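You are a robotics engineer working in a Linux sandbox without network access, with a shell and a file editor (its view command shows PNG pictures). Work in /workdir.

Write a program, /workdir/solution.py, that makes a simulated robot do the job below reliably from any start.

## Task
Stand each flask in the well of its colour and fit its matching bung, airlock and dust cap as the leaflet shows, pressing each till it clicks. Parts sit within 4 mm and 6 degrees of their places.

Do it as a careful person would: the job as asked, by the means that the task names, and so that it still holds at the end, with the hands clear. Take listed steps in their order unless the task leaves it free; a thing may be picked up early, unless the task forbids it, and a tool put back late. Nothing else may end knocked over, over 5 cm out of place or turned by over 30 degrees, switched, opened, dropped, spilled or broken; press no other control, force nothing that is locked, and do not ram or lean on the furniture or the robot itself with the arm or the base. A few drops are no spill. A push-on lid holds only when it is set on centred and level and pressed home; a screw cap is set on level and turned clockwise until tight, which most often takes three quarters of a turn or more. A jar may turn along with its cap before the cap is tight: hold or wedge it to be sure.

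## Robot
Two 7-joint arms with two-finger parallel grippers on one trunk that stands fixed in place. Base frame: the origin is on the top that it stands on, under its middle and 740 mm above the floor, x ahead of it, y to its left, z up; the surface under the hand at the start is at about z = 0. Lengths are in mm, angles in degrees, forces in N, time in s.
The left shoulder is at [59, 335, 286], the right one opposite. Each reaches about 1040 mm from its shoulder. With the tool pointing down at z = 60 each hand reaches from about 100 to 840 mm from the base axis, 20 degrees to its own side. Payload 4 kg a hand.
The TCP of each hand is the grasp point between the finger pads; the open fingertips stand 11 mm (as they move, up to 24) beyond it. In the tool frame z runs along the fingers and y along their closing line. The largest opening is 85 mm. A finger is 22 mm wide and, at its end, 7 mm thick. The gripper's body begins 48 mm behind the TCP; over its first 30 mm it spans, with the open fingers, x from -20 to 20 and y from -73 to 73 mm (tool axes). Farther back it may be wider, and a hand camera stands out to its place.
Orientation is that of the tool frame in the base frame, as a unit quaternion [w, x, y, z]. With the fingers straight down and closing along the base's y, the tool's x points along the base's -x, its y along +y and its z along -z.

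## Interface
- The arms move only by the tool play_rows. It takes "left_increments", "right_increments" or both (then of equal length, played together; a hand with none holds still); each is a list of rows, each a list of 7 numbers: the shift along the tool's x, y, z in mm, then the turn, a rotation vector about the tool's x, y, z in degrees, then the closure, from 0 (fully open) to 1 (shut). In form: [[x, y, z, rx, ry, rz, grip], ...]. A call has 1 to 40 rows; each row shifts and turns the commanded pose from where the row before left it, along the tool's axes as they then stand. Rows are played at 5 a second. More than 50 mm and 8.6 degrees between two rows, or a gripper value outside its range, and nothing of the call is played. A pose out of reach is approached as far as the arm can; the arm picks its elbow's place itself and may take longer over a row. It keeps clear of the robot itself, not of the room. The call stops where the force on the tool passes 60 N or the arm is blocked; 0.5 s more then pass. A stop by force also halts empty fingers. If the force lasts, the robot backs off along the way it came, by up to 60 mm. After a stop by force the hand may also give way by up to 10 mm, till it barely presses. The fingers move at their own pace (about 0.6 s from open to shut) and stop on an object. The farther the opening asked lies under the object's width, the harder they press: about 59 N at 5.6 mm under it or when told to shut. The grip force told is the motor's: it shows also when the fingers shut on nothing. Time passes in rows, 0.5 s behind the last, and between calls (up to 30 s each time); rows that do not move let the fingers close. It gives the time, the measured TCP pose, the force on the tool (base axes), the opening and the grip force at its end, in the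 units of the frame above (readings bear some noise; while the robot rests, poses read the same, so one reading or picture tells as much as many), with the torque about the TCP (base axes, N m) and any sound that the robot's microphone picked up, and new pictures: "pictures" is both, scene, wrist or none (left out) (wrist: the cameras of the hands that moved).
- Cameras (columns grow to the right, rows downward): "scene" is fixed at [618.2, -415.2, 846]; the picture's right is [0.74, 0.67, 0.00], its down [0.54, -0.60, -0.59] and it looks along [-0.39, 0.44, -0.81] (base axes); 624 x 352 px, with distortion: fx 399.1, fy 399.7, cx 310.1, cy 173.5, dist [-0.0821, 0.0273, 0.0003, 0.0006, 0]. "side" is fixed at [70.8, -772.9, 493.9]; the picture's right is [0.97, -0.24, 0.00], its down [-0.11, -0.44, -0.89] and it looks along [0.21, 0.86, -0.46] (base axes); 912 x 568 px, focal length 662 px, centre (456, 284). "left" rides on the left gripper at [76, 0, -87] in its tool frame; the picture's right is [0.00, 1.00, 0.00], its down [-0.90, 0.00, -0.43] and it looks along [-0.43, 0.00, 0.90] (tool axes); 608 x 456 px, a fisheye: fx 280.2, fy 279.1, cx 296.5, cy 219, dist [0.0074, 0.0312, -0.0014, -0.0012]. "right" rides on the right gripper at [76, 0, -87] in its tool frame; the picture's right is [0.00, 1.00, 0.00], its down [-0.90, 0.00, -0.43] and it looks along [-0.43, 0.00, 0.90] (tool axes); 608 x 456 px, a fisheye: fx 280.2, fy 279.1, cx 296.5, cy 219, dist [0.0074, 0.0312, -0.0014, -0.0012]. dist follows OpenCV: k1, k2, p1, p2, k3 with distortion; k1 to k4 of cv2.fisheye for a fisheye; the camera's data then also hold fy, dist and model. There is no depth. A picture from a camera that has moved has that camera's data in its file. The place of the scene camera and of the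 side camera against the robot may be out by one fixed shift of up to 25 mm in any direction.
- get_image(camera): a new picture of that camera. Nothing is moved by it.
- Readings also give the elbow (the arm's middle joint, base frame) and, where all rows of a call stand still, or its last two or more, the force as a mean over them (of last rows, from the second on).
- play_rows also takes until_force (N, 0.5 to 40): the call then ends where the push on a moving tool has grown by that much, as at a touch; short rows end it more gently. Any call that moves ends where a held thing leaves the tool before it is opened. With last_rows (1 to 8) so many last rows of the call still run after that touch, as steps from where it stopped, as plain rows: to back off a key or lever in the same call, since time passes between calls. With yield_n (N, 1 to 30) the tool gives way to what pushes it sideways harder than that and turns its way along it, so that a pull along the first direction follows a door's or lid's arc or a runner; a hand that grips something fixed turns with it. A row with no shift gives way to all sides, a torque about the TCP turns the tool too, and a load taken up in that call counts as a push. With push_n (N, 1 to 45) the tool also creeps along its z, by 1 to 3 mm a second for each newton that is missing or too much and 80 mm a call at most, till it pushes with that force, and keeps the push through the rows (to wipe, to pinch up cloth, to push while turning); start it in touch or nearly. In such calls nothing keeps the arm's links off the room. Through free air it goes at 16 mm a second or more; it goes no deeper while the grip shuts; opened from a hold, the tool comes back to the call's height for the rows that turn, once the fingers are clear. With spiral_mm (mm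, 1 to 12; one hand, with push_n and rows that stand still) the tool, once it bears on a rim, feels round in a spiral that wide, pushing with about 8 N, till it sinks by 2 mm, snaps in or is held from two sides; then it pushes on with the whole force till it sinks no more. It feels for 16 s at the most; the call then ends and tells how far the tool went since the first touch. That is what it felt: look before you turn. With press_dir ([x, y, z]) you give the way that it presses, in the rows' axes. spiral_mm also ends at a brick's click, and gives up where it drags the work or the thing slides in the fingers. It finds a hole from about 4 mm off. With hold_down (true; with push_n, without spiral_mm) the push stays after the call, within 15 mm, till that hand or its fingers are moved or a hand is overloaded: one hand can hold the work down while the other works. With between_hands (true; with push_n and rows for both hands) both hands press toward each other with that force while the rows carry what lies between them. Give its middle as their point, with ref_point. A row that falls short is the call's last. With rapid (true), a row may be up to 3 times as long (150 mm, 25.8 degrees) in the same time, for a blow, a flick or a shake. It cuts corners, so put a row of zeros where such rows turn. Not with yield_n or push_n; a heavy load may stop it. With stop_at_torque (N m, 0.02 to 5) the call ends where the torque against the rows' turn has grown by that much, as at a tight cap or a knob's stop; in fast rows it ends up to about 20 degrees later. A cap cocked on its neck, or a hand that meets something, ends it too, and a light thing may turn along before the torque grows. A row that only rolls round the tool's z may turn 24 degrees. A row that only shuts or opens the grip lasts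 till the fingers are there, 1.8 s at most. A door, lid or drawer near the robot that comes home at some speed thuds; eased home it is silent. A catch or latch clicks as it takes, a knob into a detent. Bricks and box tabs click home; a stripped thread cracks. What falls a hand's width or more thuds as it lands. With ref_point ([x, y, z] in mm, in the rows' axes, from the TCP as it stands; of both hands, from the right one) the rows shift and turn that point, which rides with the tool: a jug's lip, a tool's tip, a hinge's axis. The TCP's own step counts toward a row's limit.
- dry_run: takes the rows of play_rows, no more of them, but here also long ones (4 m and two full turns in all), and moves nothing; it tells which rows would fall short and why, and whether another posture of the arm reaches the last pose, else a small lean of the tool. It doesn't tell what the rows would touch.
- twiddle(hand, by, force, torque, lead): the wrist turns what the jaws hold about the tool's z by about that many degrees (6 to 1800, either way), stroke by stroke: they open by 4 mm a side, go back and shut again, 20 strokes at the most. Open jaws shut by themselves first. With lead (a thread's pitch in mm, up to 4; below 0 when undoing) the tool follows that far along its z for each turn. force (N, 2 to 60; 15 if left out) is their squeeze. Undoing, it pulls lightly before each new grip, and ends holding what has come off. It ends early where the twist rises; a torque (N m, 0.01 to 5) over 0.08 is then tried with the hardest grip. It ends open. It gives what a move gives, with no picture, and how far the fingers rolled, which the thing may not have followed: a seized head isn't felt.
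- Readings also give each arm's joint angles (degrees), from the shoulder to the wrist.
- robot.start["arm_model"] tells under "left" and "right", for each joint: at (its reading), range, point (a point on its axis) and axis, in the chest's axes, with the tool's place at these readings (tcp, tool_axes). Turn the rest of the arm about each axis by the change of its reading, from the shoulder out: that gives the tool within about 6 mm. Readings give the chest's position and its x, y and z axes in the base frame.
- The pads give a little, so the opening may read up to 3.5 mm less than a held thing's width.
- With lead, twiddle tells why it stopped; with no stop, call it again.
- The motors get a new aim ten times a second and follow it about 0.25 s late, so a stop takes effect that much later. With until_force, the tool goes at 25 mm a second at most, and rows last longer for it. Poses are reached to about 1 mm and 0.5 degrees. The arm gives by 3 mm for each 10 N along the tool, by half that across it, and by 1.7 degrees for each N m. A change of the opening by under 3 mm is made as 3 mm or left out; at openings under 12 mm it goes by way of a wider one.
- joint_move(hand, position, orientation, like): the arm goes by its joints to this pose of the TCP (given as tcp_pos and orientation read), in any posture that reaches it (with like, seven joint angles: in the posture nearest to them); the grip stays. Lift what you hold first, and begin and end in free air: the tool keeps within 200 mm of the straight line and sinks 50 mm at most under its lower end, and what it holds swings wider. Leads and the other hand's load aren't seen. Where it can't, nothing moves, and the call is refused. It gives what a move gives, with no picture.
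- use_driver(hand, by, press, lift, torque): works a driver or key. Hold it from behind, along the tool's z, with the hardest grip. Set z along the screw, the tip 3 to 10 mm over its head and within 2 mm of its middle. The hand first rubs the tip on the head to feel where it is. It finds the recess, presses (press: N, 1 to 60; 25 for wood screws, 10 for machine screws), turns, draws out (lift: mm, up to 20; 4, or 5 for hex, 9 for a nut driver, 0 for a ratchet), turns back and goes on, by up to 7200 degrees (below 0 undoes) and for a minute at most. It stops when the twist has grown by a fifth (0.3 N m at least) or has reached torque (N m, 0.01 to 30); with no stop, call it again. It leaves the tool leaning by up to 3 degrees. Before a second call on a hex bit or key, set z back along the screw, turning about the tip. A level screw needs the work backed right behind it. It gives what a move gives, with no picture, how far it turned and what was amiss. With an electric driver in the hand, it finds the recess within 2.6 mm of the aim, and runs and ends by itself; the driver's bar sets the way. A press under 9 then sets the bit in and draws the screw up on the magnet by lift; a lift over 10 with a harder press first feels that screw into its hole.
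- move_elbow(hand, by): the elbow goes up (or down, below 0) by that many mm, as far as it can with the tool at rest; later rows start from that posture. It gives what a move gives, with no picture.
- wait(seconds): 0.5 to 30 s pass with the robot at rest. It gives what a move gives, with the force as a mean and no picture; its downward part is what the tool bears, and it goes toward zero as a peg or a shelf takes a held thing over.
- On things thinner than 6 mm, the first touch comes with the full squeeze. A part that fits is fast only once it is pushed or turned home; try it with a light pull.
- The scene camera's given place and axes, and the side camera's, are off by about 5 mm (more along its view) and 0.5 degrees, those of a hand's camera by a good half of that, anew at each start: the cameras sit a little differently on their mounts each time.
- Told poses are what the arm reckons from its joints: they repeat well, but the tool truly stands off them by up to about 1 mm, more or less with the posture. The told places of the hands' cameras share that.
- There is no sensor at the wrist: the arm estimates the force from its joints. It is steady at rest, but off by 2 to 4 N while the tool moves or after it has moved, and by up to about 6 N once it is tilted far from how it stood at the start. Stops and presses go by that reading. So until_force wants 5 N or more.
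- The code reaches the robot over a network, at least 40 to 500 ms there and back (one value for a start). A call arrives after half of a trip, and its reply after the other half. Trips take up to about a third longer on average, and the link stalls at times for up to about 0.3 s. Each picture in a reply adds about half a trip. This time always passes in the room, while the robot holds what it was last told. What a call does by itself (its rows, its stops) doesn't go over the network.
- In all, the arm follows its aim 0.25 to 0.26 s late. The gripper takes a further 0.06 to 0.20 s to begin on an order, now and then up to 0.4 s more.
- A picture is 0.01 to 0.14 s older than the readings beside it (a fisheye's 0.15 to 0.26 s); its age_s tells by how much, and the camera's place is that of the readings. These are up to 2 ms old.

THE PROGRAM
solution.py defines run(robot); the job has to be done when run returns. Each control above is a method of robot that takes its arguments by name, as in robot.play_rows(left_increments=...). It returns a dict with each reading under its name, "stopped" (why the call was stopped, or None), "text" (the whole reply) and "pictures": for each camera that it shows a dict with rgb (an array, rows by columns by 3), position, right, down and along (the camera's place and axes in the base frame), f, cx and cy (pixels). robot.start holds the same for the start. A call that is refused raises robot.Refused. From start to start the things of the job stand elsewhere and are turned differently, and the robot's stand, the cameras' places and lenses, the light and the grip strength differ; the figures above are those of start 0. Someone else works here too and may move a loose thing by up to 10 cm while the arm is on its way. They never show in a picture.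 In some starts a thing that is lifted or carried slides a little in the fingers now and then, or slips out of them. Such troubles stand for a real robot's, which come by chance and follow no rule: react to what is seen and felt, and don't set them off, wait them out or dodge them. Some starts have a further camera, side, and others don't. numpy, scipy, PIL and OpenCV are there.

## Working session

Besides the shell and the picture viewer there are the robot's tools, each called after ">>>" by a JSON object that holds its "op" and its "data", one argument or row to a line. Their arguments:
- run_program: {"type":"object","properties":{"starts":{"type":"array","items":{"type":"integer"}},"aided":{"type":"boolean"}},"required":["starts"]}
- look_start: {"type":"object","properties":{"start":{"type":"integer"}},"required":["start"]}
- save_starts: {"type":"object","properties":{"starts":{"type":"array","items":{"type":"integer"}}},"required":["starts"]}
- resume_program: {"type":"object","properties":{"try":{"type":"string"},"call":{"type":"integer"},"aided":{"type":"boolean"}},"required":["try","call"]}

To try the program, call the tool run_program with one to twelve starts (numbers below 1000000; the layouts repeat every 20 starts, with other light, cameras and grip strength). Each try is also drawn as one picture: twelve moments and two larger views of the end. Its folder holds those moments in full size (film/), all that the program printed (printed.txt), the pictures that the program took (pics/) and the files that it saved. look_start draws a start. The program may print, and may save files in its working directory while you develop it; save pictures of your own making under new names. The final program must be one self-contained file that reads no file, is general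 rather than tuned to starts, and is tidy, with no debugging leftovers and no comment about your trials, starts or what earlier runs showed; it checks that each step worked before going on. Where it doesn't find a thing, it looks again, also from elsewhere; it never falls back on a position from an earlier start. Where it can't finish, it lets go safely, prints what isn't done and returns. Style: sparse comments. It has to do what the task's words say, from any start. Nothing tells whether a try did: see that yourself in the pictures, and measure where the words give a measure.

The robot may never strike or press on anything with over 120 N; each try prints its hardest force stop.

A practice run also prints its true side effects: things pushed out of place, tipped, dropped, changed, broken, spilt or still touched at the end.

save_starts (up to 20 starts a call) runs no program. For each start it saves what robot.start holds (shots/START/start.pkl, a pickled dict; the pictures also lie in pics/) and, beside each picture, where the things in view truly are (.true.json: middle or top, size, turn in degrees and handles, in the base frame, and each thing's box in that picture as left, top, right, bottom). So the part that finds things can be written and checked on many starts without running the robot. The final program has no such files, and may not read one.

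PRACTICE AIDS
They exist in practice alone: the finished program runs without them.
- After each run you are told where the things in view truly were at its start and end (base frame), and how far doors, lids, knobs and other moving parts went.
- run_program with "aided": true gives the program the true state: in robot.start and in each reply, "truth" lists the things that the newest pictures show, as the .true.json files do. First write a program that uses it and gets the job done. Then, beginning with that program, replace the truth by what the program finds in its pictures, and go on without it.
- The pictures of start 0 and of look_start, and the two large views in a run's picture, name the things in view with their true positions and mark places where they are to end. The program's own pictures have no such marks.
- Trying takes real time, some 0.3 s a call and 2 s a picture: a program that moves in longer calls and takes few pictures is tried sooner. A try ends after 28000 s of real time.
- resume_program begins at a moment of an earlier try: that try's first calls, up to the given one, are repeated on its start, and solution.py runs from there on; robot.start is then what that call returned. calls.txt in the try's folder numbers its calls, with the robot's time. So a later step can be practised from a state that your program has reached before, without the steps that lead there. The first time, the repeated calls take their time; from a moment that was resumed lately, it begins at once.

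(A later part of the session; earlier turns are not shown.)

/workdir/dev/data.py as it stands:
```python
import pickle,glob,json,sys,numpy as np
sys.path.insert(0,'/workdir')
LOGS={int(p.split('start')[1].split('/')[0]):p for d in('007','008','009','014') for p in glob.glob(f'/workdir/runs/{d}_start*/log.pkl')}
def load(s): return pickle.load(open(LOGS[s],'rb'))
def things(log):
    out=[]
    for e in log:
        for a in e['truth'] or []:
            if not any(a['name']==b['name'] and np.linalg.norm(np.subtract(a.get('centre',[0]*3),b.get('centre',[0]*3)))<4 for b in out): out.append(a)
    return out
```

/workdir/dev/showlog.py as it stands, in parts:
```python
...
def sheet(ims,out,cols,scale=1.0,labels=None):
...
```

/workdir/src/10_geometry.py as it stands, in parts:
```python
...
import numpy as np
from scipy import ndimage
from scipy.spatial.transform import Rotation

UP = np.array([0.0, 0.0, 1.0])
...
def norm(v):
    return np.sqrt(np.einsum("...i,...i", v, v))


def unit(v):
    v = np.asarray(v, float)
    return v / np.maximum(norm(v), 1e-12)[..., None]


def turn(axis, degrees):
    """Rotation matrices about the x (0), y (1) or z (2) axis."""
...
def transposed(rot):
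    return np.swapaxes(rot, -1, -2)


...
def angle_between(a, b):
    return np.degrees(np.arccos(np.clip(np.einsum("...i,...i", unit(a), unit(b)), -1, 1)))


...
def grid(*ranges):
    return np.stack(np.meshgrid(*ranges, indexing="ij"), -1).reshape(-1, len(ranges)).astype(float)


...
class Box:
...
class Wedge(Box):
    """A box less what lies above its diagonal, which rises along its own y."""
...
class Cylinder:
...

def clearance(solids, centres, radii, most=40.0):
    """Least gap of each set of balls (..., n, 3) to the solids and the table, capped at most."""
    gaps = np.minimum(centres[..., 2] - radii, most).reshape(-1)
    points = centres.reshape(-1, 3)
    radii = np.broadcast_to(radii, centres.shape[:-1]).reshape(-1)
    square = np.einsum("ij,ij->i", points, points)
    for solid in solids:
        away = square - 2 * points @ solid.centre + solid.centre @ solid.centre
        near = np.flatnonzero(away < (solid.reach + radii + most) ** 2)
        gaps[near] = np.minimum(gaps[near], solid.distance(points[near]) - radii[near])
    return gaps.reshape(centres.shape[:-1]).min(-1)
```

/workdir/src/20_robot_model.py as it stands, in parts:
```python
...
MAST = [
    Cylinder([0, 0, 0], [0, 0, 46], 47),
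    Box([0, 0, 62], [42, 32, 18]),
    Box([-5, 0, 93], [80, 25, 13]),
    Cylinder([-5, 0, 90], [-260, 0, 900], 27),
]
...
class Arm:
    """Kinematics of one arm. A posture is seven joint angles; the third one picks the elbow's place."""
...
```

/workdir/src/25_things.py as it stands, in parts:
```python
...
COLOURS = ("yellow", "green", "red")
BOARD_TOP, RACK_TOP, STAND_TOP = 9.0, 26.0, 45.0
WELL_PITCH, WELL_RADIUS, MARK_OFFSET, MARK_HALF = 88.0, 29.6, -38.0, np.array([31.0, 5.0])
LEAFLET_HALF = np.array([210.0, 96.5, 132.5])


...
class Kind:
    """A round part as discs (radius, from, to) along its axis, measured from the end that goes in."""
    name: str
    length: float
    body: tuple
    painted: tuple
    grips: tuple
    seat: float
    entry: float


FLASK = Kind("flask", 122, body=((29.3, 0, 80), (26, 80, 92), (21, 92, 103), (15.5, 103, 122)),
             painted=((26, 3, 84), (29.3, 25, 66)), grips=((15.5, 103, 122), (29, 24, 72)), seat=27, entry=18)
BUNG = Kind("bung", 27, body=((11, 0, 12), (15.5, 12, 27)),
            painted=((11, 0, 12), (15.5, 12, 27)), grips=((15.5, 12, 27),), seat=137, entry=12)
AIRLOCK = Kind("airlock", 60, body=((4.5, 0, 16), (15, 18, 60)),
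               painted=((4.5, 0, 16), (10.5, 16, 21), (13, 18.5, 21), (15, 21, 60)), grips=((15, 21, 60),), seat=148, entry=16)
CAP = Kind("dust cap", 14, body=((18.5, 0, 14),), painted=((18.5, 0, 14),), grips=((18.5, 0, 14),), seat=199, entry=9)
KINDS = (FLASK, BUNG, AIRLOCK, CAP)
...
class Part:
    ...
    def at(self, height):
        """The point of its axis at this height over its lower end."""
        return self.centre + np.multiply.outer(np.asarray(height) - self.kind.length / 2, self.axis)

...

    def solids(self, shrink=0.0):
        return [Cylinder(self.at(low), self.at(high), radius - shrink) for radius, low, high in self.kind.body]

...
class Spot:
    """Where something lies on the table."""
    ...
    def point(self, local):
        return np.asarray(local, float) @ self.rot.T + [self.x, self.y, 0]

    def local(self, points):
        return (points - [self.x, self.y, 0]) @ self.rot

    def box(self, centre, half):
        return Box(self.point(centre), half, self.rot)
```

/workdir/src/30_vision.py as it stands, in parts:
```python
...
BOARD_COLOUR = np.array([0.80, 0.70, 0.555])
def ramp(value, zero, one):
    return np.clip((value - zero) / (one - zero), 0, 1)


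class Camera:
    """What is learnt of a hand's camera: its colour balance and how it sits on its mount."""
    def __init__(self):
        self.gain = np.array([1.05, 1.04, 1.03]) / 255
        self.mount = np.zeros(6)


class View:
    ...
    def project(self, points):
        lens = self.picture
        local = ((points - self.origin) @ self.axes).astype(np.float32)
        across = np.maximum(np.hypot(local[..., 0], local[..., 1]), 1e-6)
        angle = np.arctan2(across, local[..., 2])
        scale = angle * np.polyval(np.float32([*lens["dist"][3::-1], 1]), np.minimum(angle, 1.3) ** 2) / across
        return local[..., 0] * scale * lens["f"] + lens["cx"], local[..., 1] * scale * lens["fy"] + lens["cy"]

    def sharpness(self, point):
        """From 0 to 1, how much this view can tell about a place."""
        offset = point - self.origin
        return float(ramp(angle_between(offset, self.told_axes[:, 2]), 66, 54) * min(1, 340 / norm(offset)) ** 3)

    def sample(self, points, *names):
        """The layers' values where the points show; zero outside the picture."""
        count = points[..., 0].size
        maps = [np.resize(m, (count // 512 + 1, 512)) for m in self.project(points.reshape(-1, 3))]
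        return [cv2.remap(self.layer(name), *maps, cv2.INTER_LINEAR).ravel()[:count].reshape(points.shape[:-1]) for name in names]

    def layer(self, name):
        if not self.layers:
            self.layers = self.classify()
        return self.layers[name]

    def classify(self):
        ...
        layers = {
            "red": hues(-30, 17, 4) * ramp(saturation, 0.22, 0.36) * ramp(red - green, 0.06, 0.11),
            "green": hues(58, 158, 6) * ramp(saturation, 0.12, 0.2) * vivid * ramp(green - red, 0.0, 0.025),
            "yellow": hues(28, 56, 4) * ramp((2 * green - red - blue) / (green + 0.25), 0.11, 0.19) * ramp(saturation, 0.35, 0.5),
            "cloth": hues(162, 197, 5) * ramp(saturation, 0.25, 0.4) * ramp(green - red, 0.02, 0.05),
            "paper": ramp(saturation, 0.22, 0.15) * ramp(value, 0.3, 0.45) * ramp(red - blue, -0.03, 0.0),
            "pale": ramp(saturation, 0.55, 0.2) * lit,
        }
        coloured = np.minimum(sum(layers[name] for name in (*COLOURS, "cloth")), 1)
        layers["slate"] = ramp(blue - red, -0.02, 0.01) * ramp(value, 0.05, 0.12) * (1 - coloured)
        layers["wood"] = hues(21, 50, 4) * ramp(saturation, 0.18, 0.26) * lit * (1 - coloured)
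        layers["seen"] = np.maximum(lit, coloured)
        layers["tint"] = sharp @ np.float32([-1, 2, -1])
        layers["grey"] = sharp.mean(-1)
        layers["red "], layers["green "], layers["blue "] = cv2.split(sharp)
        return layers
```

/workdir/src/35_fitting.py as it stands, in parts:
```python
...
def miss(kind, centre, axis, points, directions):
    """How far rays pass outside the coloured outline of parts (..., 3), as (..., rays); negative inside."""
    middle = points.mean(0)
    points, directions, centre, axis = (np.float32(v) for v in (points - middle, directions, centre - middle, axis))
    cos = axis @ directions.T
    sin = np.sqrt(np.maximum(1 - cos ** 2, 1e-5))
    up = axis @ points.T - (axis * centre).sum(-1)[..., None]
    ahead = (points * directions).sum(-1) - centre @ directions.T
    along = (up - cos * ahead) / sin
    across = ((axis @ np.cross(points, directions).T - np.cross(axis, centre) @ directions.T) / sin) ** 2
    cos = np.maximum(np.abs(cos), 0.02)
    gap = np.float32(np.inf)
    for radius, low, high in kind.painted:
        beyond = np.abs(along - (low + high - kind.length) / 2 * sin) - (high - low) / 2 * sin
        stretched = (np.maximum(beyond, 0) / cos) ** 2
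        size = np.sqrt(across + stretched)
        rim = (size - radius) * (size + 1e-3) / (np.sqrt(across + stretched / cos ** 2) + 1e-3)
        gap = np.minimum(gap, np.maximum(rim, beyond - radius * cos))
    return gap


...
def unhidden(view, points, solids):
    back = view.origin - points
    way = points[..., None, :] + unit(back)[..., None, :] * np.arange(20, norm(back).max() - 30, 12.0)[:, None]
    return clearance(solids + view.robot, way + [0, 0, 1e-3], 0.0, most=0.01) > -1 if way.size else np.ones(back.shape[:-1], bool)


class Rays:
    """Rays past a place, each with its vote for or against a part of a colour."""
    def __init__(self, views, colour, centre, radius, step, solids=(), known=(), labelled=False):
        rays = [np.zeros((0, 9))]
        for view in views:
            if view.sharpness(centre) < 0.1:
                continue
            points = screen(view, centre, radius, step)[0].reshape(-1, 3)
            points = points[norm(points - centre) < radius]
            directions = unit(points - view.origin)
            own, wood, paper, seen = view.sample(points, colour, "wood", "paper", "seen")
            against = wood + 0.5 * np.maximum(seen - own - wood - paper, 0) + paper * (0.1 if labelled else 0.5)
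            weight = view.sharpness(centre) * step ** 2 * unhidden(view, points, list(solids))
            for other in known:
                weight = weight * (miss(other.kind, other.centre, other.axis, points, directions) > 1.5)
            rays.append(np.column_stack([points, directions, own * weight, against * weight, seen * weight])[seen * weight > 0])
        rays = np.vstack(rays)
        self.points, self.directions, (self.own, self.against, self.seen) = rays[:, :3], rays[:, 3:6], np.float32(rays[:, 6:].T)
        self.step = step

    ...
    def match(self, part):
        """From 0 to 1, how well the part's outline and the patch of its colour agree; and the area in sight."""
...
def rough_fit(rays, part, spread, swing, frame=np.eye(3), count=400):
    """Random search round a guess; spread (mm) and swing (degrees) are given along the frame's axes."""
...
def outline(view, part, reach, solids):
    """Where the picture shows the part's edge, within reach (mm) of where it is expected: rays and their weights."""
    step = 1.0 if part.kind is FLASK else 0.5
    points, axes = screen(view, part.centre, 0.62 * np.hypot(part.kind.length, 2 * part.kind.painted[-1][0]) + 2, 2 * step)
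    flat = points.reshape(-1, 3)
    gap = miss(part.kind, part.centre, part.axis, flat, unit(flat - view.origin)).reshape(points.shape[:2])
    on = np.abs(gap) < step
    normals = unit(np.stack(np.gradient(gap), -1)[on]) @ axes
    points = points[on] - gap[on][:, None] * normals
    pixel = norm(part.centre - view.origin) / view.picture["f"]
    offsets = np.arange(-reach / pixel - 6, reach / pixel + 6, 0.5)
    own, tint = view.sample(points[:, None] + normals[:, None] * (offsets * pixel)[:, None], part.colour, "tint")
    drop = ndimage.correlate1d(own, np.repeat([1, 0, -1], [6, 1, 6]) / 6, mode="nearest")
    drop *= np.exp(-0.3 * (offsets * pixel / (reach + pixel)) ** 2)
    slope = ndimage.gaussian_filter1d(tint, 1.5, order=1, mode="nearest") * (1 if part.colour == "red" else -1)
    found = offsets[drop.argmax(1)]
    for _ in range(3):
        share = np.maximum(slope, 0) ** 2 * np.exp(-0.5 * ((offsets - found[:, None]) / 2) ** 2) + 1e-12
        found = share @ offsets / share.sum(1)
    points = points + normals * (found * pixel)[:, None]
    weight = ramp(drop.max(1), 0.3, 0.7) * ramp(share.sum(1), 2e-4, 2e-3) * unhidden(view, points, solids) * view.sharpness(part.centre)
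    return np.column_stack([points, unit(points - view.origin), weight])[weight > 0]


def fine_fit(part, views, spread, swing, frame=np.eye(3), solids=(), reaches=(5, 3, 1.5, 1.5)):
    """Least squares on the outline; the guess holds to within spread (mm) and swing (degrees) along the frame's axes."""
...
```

View /workdir/a.png

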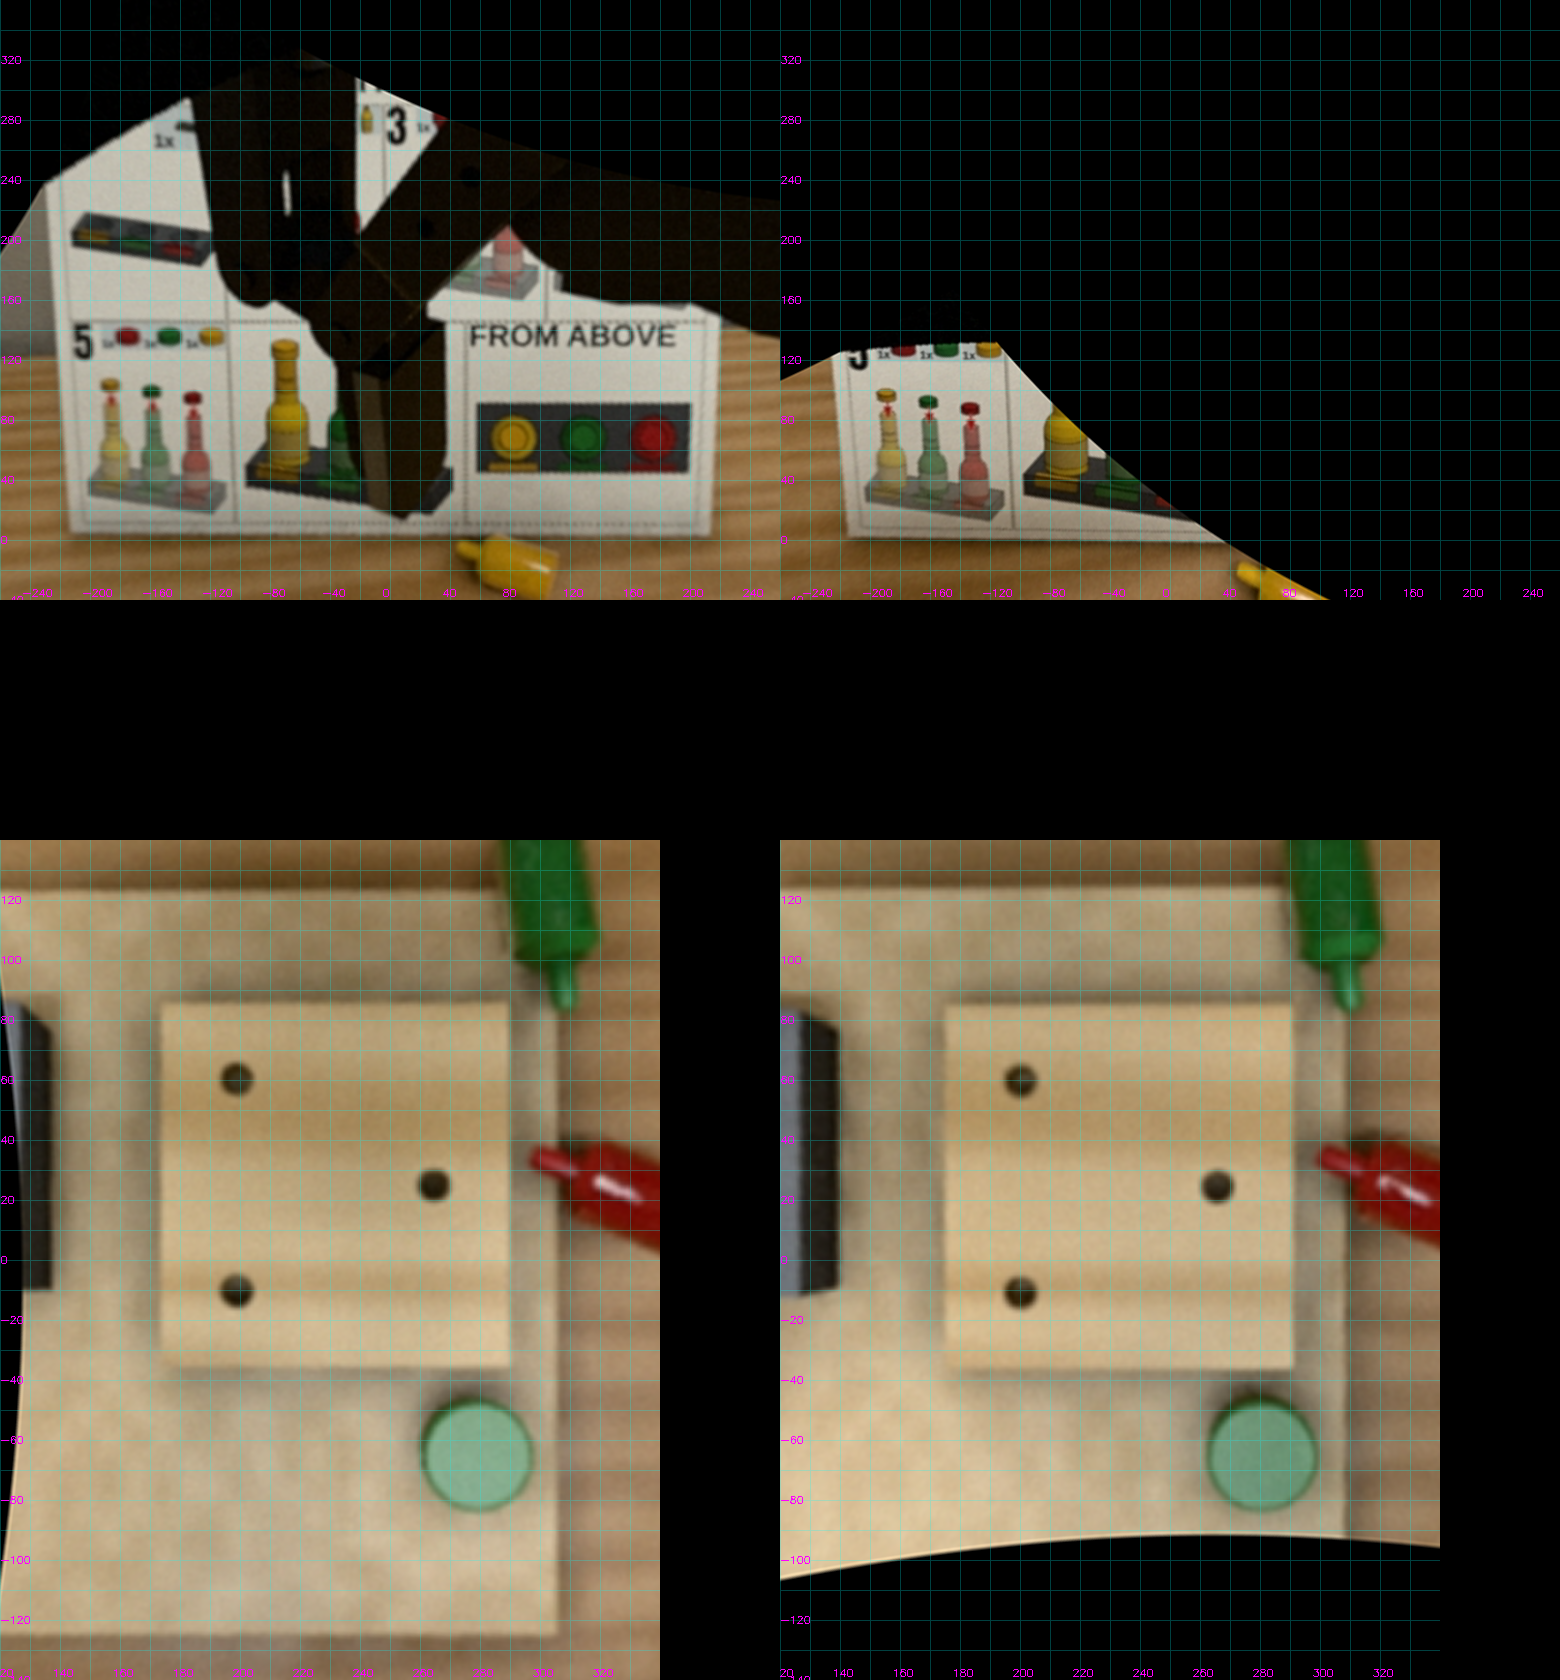

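```bash
cd /workdir; python3 - <<'E'
s=open('src/25_things.py').read()
s=s.replace("LEAFLET_HALF = np.array([210.0, 96.5, 132.5])\n","BOARD_HALF, STAND_HALF = np.array([310.0, 130.0]), np.array([135.0, 45.0])\nLEAFLET_HALF_WIDTH, LEAFLET_RUN, LEAFLET_HEIGHT = 210.0, 140.0, 265.0\n")
s=s.replace("    length: float\n","    length: float\n    middle: float\n")
s=s.replace('"flask", 122,','"flask", 122, 43.5,').replace('"bung", 27,','"bung", 27, 15,').replace('"airlock", 60,','"airlock", 60, 37,').replace('"dust cap", 14,','"dust cap", 14, 7,')
s=s.replace("self.kind.length / 2","self.kind.middle")
s=s.replace("    entry: float\n","""    entry: float

    @property
    def extent(self):
        return max(np.hypot(radius, end - self.middle) for radius, *ends in self.painted for end in ends)
""")
s=s.replace("    def solids(self, shrink","""    def reversed(self):
        return replace(self, axis=-self.axis)

    def solids(self, shrink""")
open('src/25_things.py','w').write(s)
s=open('src/35_fitting.py').read()
s=s.replace("(low + high - kind.length) / 2 * sin","((low + high) / 2 - kind.middle) * sin")
s=s.replace("0.62 * np.hypot(part.kind.length, 2 * part.kind.painted[-1][0]) + 2","1.2 * part.kind.extent + 2")
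s=s.replace('''    return clearance(solids + view.robot, way + [0, 0, 1e-3], 0.0, most=0.01) > -1 if way.size else np.ones(back.shape[:-1], bool)
''','''    return clearance(list(solids) + view.robot, way, 0.0, most=0.0) > -1 if way.size else np.ones(len(points), bool)
''').replace("list(solids))","solids)")
open('src/35_fitting.py','w').write(s)
s=open('src/30_vision.py').read()
s=s.replace("return float(ramp(angle_between(offset, self.told_axes[:, 2]), 66, 54) * min(1, 340 / norm(offset)) ** 3)","return ramp(unit(offset) @ self.told_axes[:, 2], 0.4, 0.6) * np.minimum(1, 340 / norm(offset)) ** 3")
open('src/30_vision.py','w').write(s)
s=open('src/10_geometry.py').read()
s=s.replace("from scipy import ndimage\n","from scipy import ndimage, optimize\n")
s=s.replace('''def clearance(solids''','''class Voxels:
    def __init__(self, points, step):
        self.step, self.corner = step, points.min(0) - 15 * step
        cells = np.round((points - self.corner) / step).astype(int)
        empty = np.ones(cells.max(0) + 16, bool)
        empty[tuple(cells.T)] = False
        self.field = step * (ndimage.distance_transform_edt(empty) - ndimage.distance_transform_edt(~empty))
        self.centre = points.mean(0)
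        self.reach = norm(points - self.centre).max()

    def distance(self, points):
        return ndimage.map_coordinates(self.field, np.moveaxis((points - self.corner) / self.step, -1, 0), order=1, mode="nearest")


def clearance(solids''')
open('src/10_geometry.py','w').write(s)
E
cat > src/40_scene.py <<'E'
# ---------------------------------------------------------------- what is where

TABLE_X, TABLE_Y = np.arange(-120, 800, 3.0), np.arange(-780, 740, 3.0)


def agreement(views, points, *names):
    """For each layer, the share of the views that show it at the points."""
    sums = np.zeros((len(names) + 1, len(points)), np.float32)
    for view in views:
        weight = view.sharpness(points)
        near = np.flatnonzero(weight > 0.05)
        if len(near):
            sums[:, near] += np.array(view.sample(points[near], *names, "seen")) * weight[near]
    return sums[:-1] / (sums[-1] + 0.1)


def border(half, inset, count=60):
    x, y = half - inset
    corners = np.array([(x, y), (-x, y), (-x, -y), (x, -y), (x, y)])
    lengths = np.cumsum([0, x, y, x, y])
    return np.column_stack([np.interp(np.linspace(0, lengths[-1], count, endpoint=False), lengths, c) for c in corners.T])


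def find_spot(views, pattern, xs, ys, yaws):
    """Best place and score of a pattern: (layer, height, points that should show it, points that should not)."""
    maps = [agreement(views, grid(TABLE_X, TABLE_Y, [z]), name).reshape(len(TABLE_X), -1) for name, z, _, _ in pattern]

    def lookup(image, spots, points):
        x, y = np.moveaxis(spots[:, None, :2] + points @ transposed(turn(2, spots[:, 2])[:, :2, :2]), -1, 0)
        return cv2.remap(image, np.float32(y - TABLE_Y[0]) / 3, np.float32(x - TABLE_X[0]) / 3, cv2.INTER_LINEAR).mean(1)

    spots, step = grid(xs, ys, yaws), np.array([v[1] - v[0] for v in (xs, ys, yaws)], float)
    for _ in range(6):
        scores = np.concatenate([np.mean([lookup(image, chunk, yes) - lookup(image, chunk, no)
                                          for image, (_, _, yes, no) in zip(maps, pattern)], 0)
                                 for chunk in np.array_split(spots, len(spots) // 10000 + 1)])
        best, step = spots[np.argsort(-scores)[:8]], step / 2
        spots = np.unique((best[:, None] + grid(*[(-1, 0, 1)] * 3) * step).reshape(-1, 3), axis=0)
    return Spot(*best[0]), scores.max()


def mark_centre(view, stand, along, colour):
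    """Where a view shows the middle of a well's mark, in the camera's axes; None unless all of it shows."""
    us, vs = np.arange(-44, 44.1, 0.5), np.arange(-16, 16.1, 0.5)
    points = stand.point(grid(us + along, vs + MARK_OFFSET, [STAND_TOP])).reshape(len(us), len(vs), 3)
    shown = view.sample(points, colour)[0]
    blobs, count = ndimage.label(shown > 0.3)
    if count == 0 or view.sharpness(points.mean((0, 1))) < 0.5:
        return None
    blob = blobs == 1 + np.bincount(blobs.ravel())[1:].argmax()
    length, width = np.sqrt(12 * stand.local(points[blob])[:, :2].var(0))
    if not (60.5 < length < 66.5 and 8.5 < width < 14.5):
        return None
    return (np.average(points[blob], 0, shown[blob]) - view.origin) @ view.axes


def neck_evidence(views, flask, solids):
    """How clearly the edges of the glass neck show where this pose has them."""
    heights = np.arange(88, 122, 2.0)
    radii = np.interp(heights, (72, 88, 103), (29, 24, 15.5))
    total = 0.0
    for view in views:
        side = np.cross(flask.axis, unit(flask.at(105) - view.origin))
        for sign in (-1, 1):
            edge = flask.at(heights) + sign * radii[:, None] * unit(side)
            clear = miss(FLASK, flask.centre, flask.axis, edge, unit(edge - view.origin)) > 2
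            strip = edge[:, None] + sign * np.arange(-7, 7.1, 1.0)[:, None] * unit(side)
            grey, tint, seen = view.sample(strip, "grey", "tint", "seen")
            weight = clear * (seen.min(1) > 0.5) * unhidden(view, edge, solids) * view.sharpness(flask.at(105)) * norm(side)
            hue = tint / (grey + 0.05)
            total += weight @ np.clip(hue[:, 2:7].mean(1) - hue[:, 9:].mean(1), -0.06, 0.06)
    return total


class Scene:
    def __init__(self):
        self.board = self.stand = self.leaflet = None
        self.wells = {}
        self.cloth = []
        self.parts = {}
        self.fitted = set()

    def walls(self):
        x, y = (self.board.x + 440, self.board.y + 585) if self.board else (700, 555)
        return [Box([x + 500, 0, 500], [500, 3000, 1500]), Box([0, y + 500, 500], [3000, 500, 1500]),
                Box([400, y - 1750, 0], [600, 500, 200])]

    def leaflet_solids(self):
        half = np.array([LEAFLET_HALF_WIDTH, LEAFLET_RUN / 2, LEAFLET_HEIGHT / 2])
        return [Wedge(self.leaflet.point([0, half[1], half[2]]), half, self.leaflet.rot),
                self.leaflet.box([0, LEAFLET_RUN + 25, 60], [LEAFLET_HALF_WIDTH, 30, 60])]

    def supports(self):
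        return [self.board.box([0, 0, 0], [*BOARD_HALF, BOARD_TOP]), self.board.box([232.5, 25, 0], [57.5, 60, RACK_TOP]),
                self.stand.box([0, 0, 0], [*STAND_HALF, STAND_TOP])]

    def solids(self, without=()):
        """All that is in the way, less the parts with these keys."""
        if self.stand is None:
            return MAST + self.walls() + [Wedge([500, 0, 135], [450, 75, 140], turn(2, -90)), Box([650, 0, 0], [75, 450, 275]),
                                          Box([300, 0, 0], [300, 700, 140])]
        loose = [solid for key, part in self.parts.items() if key not in without for solid in part.solids()]
        return MAST + self.walls() + self.leaflet_solids() + self.supports() + self.cloth + loose

    def well(self, colour):
        return self.stand.point([self.wells[colour], 0, 0])

    def find_fixtures(self, views):
        """Finds board, stand, leaflet and cloth; tells whether they all showed."""
        board, board_score = find_spot(
            views, [("pale", BOARD_TOP, np.vstack([border(BOARD_HALF, i) for i in (3, 9)]),
                     np.vstack([border(BOARD_HALF, -i) for i in (3, 9)]))],
            np.arange(150, 470, 8), np.arange(-200, 280, 8), np.arange(-114, -65, 3))
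        self.balance(views, board)
        marks = grid(np.add.outer(np.array([-1, 0, 1]) * WELL_PITCH, (-22, 0, 22)).ravel(), [MARK_OFFSET])
        stand, stand_score = find_spot(
            views, [("slate", STAND_TOP, border(STAND_HALF, 14, 24), border(STAND_HALF, -10, 24)),
                    ("paint", STAND_TOP, marks, marks * [1, -1])],
            np.arange(120, 600, 9), np.arange(-380, 450, 9), np.arange(0, 360, 5))
        foot, ends = np.linspace(-200, 200, 30), np.array([-1, 1]) * LEAFLET_HALF_WIDTH
        sides = [("paper", z, grid(np.outer(ends, (0.96, 0.98)).ravel(), [z * LEAFLET_RUN / LEAFLET_HEIGHT]),
                  grid(np.outer(ends, (1.02, 1.04)).ravel(), [z * LEAFLET_RUN / LEAFLET_HEIGHT])) for z in (20, 50, 90)]
        leaflet, leaflet_score = find_spot(
            views, [("paper", 3, grid(foot, (3, 8)), grid(foot, (-3, -8)))] * 3 + sides,
            np.arange(330, 660, 6), np.arange(-280, 300, 9), np.arange(-120, -59, 2))
        self.scores = board_score, stand_score, leaflet_score
        if board_score < 0.08 or stand_score < 0.35 or leaflet_score < 0.2:
            return False
        shown = agreement(views, stand.point(np.column_stack([marks, np.full(9, STAND_TOP)])), *COLOURS).reshape(3, 3, 3).mean(-1)
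        self.wells = {COLOURS[c]: (place - 1) * WELL_PITCH for c, place in zip(*optimize.linear_sum_assignment(-shown))}
        self.board, self.leaflet, self.stand = board, leaflet, self.calibrate(views, stand)
        self.find_cloth(views)
        return True

    @staticmethod
    def balance(views, board):
        points = board.point(grid(np.arange(-300, 301, 15), np.arange(-120, 121, 15), [BOARD_TOP]))
        for camera in {view.camera for view in views}:
            own = [view for view in views if view.camera is camera]
            shown = np.vstack([view.colours(points)[view.sample(points, "wood")[0] > 0.5] for view in own])
            if len(shown) > 300:
                camera.gain = camera.gain * BOARD_COLOUR / np.median(shown, 0)
                for view in own:
                    view.layers = {}

    def calibrate(self, views, stand):
        """Adjusts the stand's place and the cameras' mounts till all views agree on the marks."""
        cameras = list({view.camera: 0 for view in views})
        sights = [(view, along, mark_centre(view, stand, along, colour)) for view in views for colour, along in self.wells.items()]
        sights = [sight for sight in sights if sight[2] is not None]
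        start = np.concatenate([[stand.x, stand.y, stand.yaw]] + [camera.mount for camera in cameras])
        doubt = np.concatenate([[5, 5, 3]] + [camera.doubt for camera in cameras])

        def errors(values):
            for camera, mount in zip(cameras, values[3:].reshape(-1, 6)):
                camera.mount = mount
            misses = []
            for view, along, sight in sights:
                ray = view.axes @ sight
                hit = view.origin + ray * (STAND_TOP - view.origin[2]) / ray[2]
                misses += list((Spot(*values[:3]).local(hit)[:2] - [along, MARK_OFFSET]) / 0.4)
            return np.concatenate([np.arcsinh(misses), (values - start) / doubt])

        best = optimize.least_squares(errors, start, diff_step=None, x_scale=doubt).x
        self.errors = errors(best)[:2 * len(sights)]
        for camera in cameras:
            if sum(sight[0].camera is camera for sight in sights) > 6:
                camera.doubt = np.repeat([0.2, 0.03], 3)
        return Spot(*best[:3])

    def find_cloth(self, views):
        floor = grid(TABLE_X, TABLE_Y, [3])
        floor = floor[(agreement(views, floor, "cloth")[0] > 0.5) & (floor[:, 0] > self.board.x - 400)]
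        points = (floor[:, None] + np.multiply.outer(np.arange(0, 120, 3), UP)).reshape(-1, 3)
        points = points[agreement(views, points, "cloth")[0] > 0.7] if len(floor) > 100 else []
        self.cloth = [Voxels(points, 3.0)] if len(points) > 100 else []

    def screens(self, part):
        """What may hide a part from a camera."""
        others = [other for key, other in self.parts.items() if key != (part.kind, part.colour) and other.kind is FLASK]
        return MAST + self.supports() + self.leaflet_solids() + [
            Cylinder(other.at(3), other.at(84), 27) for other in others]

    def rays(self, views, part, margin, step=None):
        known = [other for (kind, colour), other in self.parts.items() if colour == part.colour and kind is not part.kind]
        return Rays(views, part.colour, part.centre, part.kind.extent + margin, step or part.kind.extent / 11,
                    self.screens(part), known, part.kind is FLASK)

    def fit(self, views, guess):
        """The pose near a guessed place that suits the views best, and how well it does."""
        rays = self.rays(views, guess, 14)
        if len(rays.points) < 50:
            return guess, 0.0
        part = rough_fit(rays, guess, guess.kind.extent / 7, 120)
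        ways = [part] if part.kind in (FLASK, CAP) else [rough_fit(rays, way, 2, 12, count=150) for way in (part, part.reversed())]
        ways = [fine_fit(way, views, 20, 30, solids=self.screens(part)) for way in ways]
        rays = self.rays(views, ways[0], 14, part.kind.extent / 20)
        part = max(ways, key=lambda way: rays.match(way)[0])
        if part.kind is CAP or part.kind is FLASK and abs(part.axis[2]) > 0.5:
            part = part if part.axis[2] > 0 else part.reversed()
        elif part.kind is FLASK:
            part = max((part, part.reversed()), key=lambda way: neck_evidence(views, way, self.screens(part)))
        if part.kind is FLASK:
            part = fine_fit(part, views, 20, 30, solids=self.screens(part), reaches=(2, 1.5))
        return part, rays.match(part)[0]

    def find_parts(self, views):
        """Looks for all parts whose place is not known."""
        xs, ys = np.arange(-390, 440, 6) + self.board.x, np.arange(-700, 600, 6) + self.board.y
        zs = (7, 15, 23, 31, 40, 50, 60, 70)
        points = grid(xs, ys, zs)
        free = (clearance(self.supports() + MAST, points[:, None], 0.0) > 3) & (
            clearance(self.leaflet_solids(), points[:, None] + UP * 5, 0.0) > 10)
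        for colour, shown in zip(COLOURS, agreement(views, points, *COLOURS) * free):
            for kinds, blur in (([FLASK], (7, 7, 3)), ([BUNG, AIRLOCK, CAP], (3, 3, 1))):
                kinds = [kind for kind in kinds if (kind, colour) not in self.parts]
                known = [solid for part in self.parts.values() for solid in part.solids()]
                heat = shown ** 2 * (clearance(known, points[:, None] + UP * 0.1, 0.0) > 5)
                heat = ndimage.uniform_filter(heat.reshape(len(xs), len(ys), -1), blur).ravel()
                self.pick_out(views, colour, kinds, points, heat)

    def pick_out(self, views, colour, kinds, points, heat):
        """Fits each kind at the hottest places and keeps the fits that match best."""
        fits = []
        for _ in range(len(kinds) + 3 if kinds else 0):
            seed = points[heat.argmax()]
            if heat.max() < 0.12 or all(any(p.kind is kind and score > 0.75 for p, score in fits) for kind in kinds):
                break
            tried = [self.fit(views, Part(kind, colour, seed, UP)) for kind in kinds]
            part, score = max(tried, key=lambda fit: fit[1])
            if DEBUG: print("   seed", colour, seed.round(), round(float(heat.max()), 2), [(p.kind.name, round(s, 2)) for p, s in tried])
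            heat[norm(points - seed) < 20] = 0
            if score > 0.5:
                heat[np.min([solid.distance(points) for solid in part.solids()], 0) < 14] = 0
                fits += [fit for fit in tried if fit[1] > max(0.5, score - 0.12)]
        for part, score in sorted(fits, key=lambda fit: -fit[1]):
            taken = [solid for other in self.parts.values() for solid in other.solids()]
            if (part.kind, colour) not in self.parts and clearance(taken, part.centre[None], 0.0) > 3:
                self.parts[part.kind, colour] = part


E
cat > dev/evalp.py <<'E'
import sys,glob,time; sys.path.insert(0,'dev')
from data import *
DEBUG='-v' in sys.argv
exec(''.join(open(f).read() for f in sorted(glob.glob('src/[1234]*.py'))))
ST=pickle.load(open('shots/0/start.pkl','rb')); ARMS={n:Arm(ST['arm_model'][n],np.array(ST['chest position'])) for n in('left','right')}
def views_of(L):
    C={'left':Camera(),'right':Camera()}; V=[]
    for e in L:
        o='left' if e['cam']=='right' else 'right'
        V.append(View(C[e['cam']],e['pic'],ARMS['left'].column+ARMS['right'].column+ARMS[o].solids(np.array(e['r'][o+'_joint angles']),85)))
    return C,V
def compare(p,T):
    c=p.at(p.kind.length/2); t=min([a for a in T if a['name'].endswith(p.kind.name)],key=lambda a:norm(c-a['centre']))
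    return c-t['centre'],angle_between(p.axis,UP),t
if __name__=='__main__':
    for s in [int(a) for a in sys.argv[1:] if a.isdigit()] or sorted(LOGS):
        L=load(s); T=things(L); C,V=views_of(L); S=Scene(); t0=time.time(); ok=S.find_fixtures(V); t1=time.time()
        g=lambda n:[a for a in T if a['name'].endswith(n)][0]
        def d(sp,n,off=0): a=g(n); return np.round([*(sp.point([0,off,0])[:2]-a['centre'][:2]),(sp.yaw-a['yaw']+180)%360-180],1)
        print(s,ok,np.round(S.scores,2),end=' ')
        if not ok: print(); continue
        print('board',d(S.board,'board'),'stand',d(S.stand,'stand'),'leaf',d(S.leaflet,'leaflet',96.5),len(S.errors)//2,np.round(S.errors.std()*.4,2),end=' ')
        if DEBUG: print([np.round(c.mount,2) for c in C.values()],S.wells)
        S.find_parts(V); print('n',len(S.parts),'t %.0f %.0f'%(t1-t0,time.time()-t1))
        E=[]
        for p in S.parts.values():
            e,tilt,t=compare(p,T); E.append([*e,tilt-t['tilt']])
            if DEBUG or norm(e)>1.8 or abs(tilt-t['tilt'])>4: print('    ',str(p).ljust(16),np.round(e,1),'tilt %.1f'%tilt,t['tilt'],'match %.2f'%S.rays(V,p,14).match(p)[0])
        S.cloth_=None; pickle.dump(dict(board=vars(S.board),stand=vars(S.stand),leaflet=vars(S.leaflet),wells=S.wells,cloth=[vars(c) for c in S.cloth],parts=[(p.kind.name,p.colour,p.centre,p.axis) for p in S.parts.values()],mounts={n:(c.mount,c.gain) for n,c in C.items()}),open(f'/tmp/scene{s}.pkl','wb'))
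E
python3 - <<'E'
s=open('/workdir/src/30_vision.py').read()
s=s.replace('''        layers["red "], layers["green "], layers["blue "] = cv2.split(sharp)
''','')
s=s.replace('''        coloured = np.minimum(sum(layers[name] for name in (*COLOURS, "cloth")), 1)
''','''        layers["paint"] = np.minimum(sum(layers[name] for name in COLOURS), 1)
        coloured = np.maximum(layers["paint"], layers["cloth"])
''')
s=s.replace('''    def layer(self''','''    def colours(self, points):
        rgb = self.picture["rgb"]
        column, row = (np.clip(v, 0, size - 1).astype(int) for v, size in zip(self.project(points), rgb.shape[1::-1]))
        return rgb[row, column] * self.camera.gain

    def layer(self''')
s=s.replace("        self.mount = np.zeros(6)\n","        self.mount = np.zeros(6)\n        self.doubt = np.repeat([3.0, 0.35], 3)\n")
open('/workdir/src/30_vision.py','w').write(s)
E
python3 dev/evalp.py -v 25
```

```text
25 True [0.28 0.99 0.74] board [0. 0. 0.] stand [ 0.5 -0.4 -0.2] leaf [ 4.  -1.6 -0.2] 22 0.24 [array([-0.97,  1.86,  3.62,  0.46,  0.29, -0.17]), array([ 2.02, -1.69,  1.5 , -0.18, -0.19,  0.05])] {'yellow': np.float64(-88.0), 'green': np.float64(0.0), 'red': np.float64(88.0)}
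   seed yellow [335. 306.  70.] 0.94 [('flask', 0.81)]
   seed yellow [227. -72.  15.] 0.9 [('bung', 0.84), ('airlock', 0.7), ('dust cap', 0.77)]
   seed yellow [485. -90.   7.] 0.88 [('bung', 0.6), ('airlock', 0.77), ('dust cap', 0.58)]
   seed green [ 215. -240.   23.] 0.56 [('flask', 0.47)]
   seed green [ 245. -300.   23.] 0.53 [('flask', 0.39)]
   seed green [179. 240.  70.] 0.51 [('flask', 0.69)]
   seed green [233.  36.  23.] 0.49 [('flask', 0.42)]
   seed green [239.  42.  15.] 0.98 [('bung', 0.9), ('airlock', 0.77), ('dust cap', 0.81)]
   seed green [ 209. -240.   15.] 0.94 [('bung', 0.8), ('airlock', 0.78), ('dust cap', 0.87)]
   seed red [ 137. -162.    7.] 0.64 [('flask', 0.79)]
   seed red [ 143. -162.   15.] 0.96 [('bung', 0.78), ('airlock', 0.75), ('dust cap', 0.83)]
   seed red [515. 138.  70.] 0.94 [('bung', 0.6), ('airlock', 0.61), ('dust cap', 0.56)]
   seed red [155. 144.  15.] 0.93 [('bung', 0.83), ('airlock', 0.67), ('dust cap', 0.68)]
   seed red [ 209. -306.   31.] 0.93 [('bung', 0.68), ('airlock', 0.78), ('dust cap', 0.67)]
n 9 t 3 19
     yellow flask     [ 0.9  1.3 -3.5] tilt 3.5 0 match 0.81
     yellow bung      [-0.8 -1.3 -2.1] tilt 9.8 0 match 0.84
     yellow airlock   [ 0.8  0.1 -0.5] tilt 85.0 90 match 0.75
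     green flask      [-0.6  1.6 -3.4] tilt 8.9 0 match 0.67
     green bung       [-0.9 -0.3 -1.9] tilt 8.4 0 match 0.89
     green dust cap   [0.5 0.2 4.4] tilt 26.1 0 match 0.86
     red dust cap     [0.  0.4 2.9] tilt 25.9 0 match 0.83
     red bung         [ 0.1 -0.1 -2.3] tilt 64.4 63 match 0.82
     red airlock      [-1.8 -2.3 -8.5] tilt 113.6 104 match 0.77
```

```bash
cd /workdir; cat > dev/over.py <<'E'
import numpy as np,cv2
def overlay(G,view,part,extra=(),size=230,rad=None,edges=True):
    rad=rad or part.kind.extent*1.7; pts,axes=G['screen'](view,part.centre,rad,2*rad/(size-1)); pts=pts[:size,:size]
    u,v=view.project(pts); im=cv2.remap(view.picture['rgb'],np.float32(u),np.float32(v),cv2.INTER_CUBIC); flat=pts.reshape(-1,3)
    for p,c in [(part,(255,255,255))]+[(e,(0,255,255)) for e in extra]:
        m=G['miss'](p.kind,p.centre,p.axis,flat,G['unit'](flat-view.origin)).reshape(size,size)
        on=(np.abs(m)<rad/size)&((np.add.outer(np.arange(size),np.arange(size))//4)%2==0); im[on]=c
        if p.kind.name=='flask':
            q=p.at(122)-view.origin; d=G['unit'](part.centre-view.origin); q=view.origin+q*G['norm'](part.centre-view.origin)/(q@d); ij=((q-part.centre)@axes.T+rad)*(size-1)/2/rad; cv2.circle(im,(int(ij[1]),int(ij[0])),3,(255,0,255),-1)
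    if edges:
        for r in G['outline'](view,part,2,[]):
            ij=((r[:3]-part.centre)@axes.T+rad)*(size-1)/2/rad; i,j=int(round(ij[0])),int(round(ij[1]))
            if 0<=i<size and 0<=j<size and r[6]>.2: im[i,j]=(0,0,255)
    return im
E
cat > dev/t.py <<'E'
import sys; sys.path.insert(0,'dev')
from evalp import *; from over import overlay; from showlog import sheet
import evalp
L=load(25); T=things(L); C,V=views_of(L); S=Scene(); S.find_fixtures(V); ims=[]
for kind,col,near in((CAP,'green',(209,-240)),(CAP,'red',(140,-162)),(BUNG,'yellow',(227,-72)),(FLASK,'green',(179,240))):
    t=min([a for a in T if a['name'].endswith(kind.name)],key=lambda a:norm(np.subtract(a['centre'][:2],near))); print(t)
    p=Part(kind,col,np.array(t['centre'])+UP*(kind.middle-kind.length/2),UP)
    vs=sorted(V,key=lambda v:-v.sharpness(p.centre))[:6]; ims+=[overlay(vars(evalp),v,p,size=300) for v in vs]
    print([ (round(float(np.average(miss(kind,p.centre,p.axis,r[:,:3],r[:,3:6]),weights=r[:,6])),2)) for v in vs for r in [outline(v,p,2,[])] if len(r)])
sheet(ims,'a.png',6,1,['']*24)
E
python3 dev/t.py
```

```text
{'name': 'dust cap', 'centre': [217.0, -240.0, 16.0], 'size': [37.0, 37.0, 14.0], 'yaw': -90.0, 'tilt': 0, 'foot_top_z': [9.0, 23.0]}
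[-0.18, -0.04, -0.12, -2.43, -2.7]
{'name': 'dust cap', 'centre': [135.0, -165.0, 7.0], 'size': [37.0, 37.0, 14.0], 'yaw': 151.0, 'tilt': 0, 'foot_top_z': [0.0, 14.0]}
[-1.25, -2.09, -1.48, -2.24, -3.36]
{'name': 'rubber bung', 'centre': [224.0, -75.0, 23.0], 'size': [31.0, 31.0, 27.0], 'yaw': -123.0, 'tilt': 0, 'foot_top_z': [9.0, 36.0]}
[-1.24, -1.17, -0.94, -1.53, -0.77]
{'name': 'nettle flask', 'centre': [190.0, 234.0, 70.0], 'size': [58.0, 58.0, 122.0], 'yaw': 108.0, 'tilt': 0, 'foot_top_z': [9.0, 131.0]}
[-3.23, -1.38, -1.43, -2.44, -1.84, -1.93]
```

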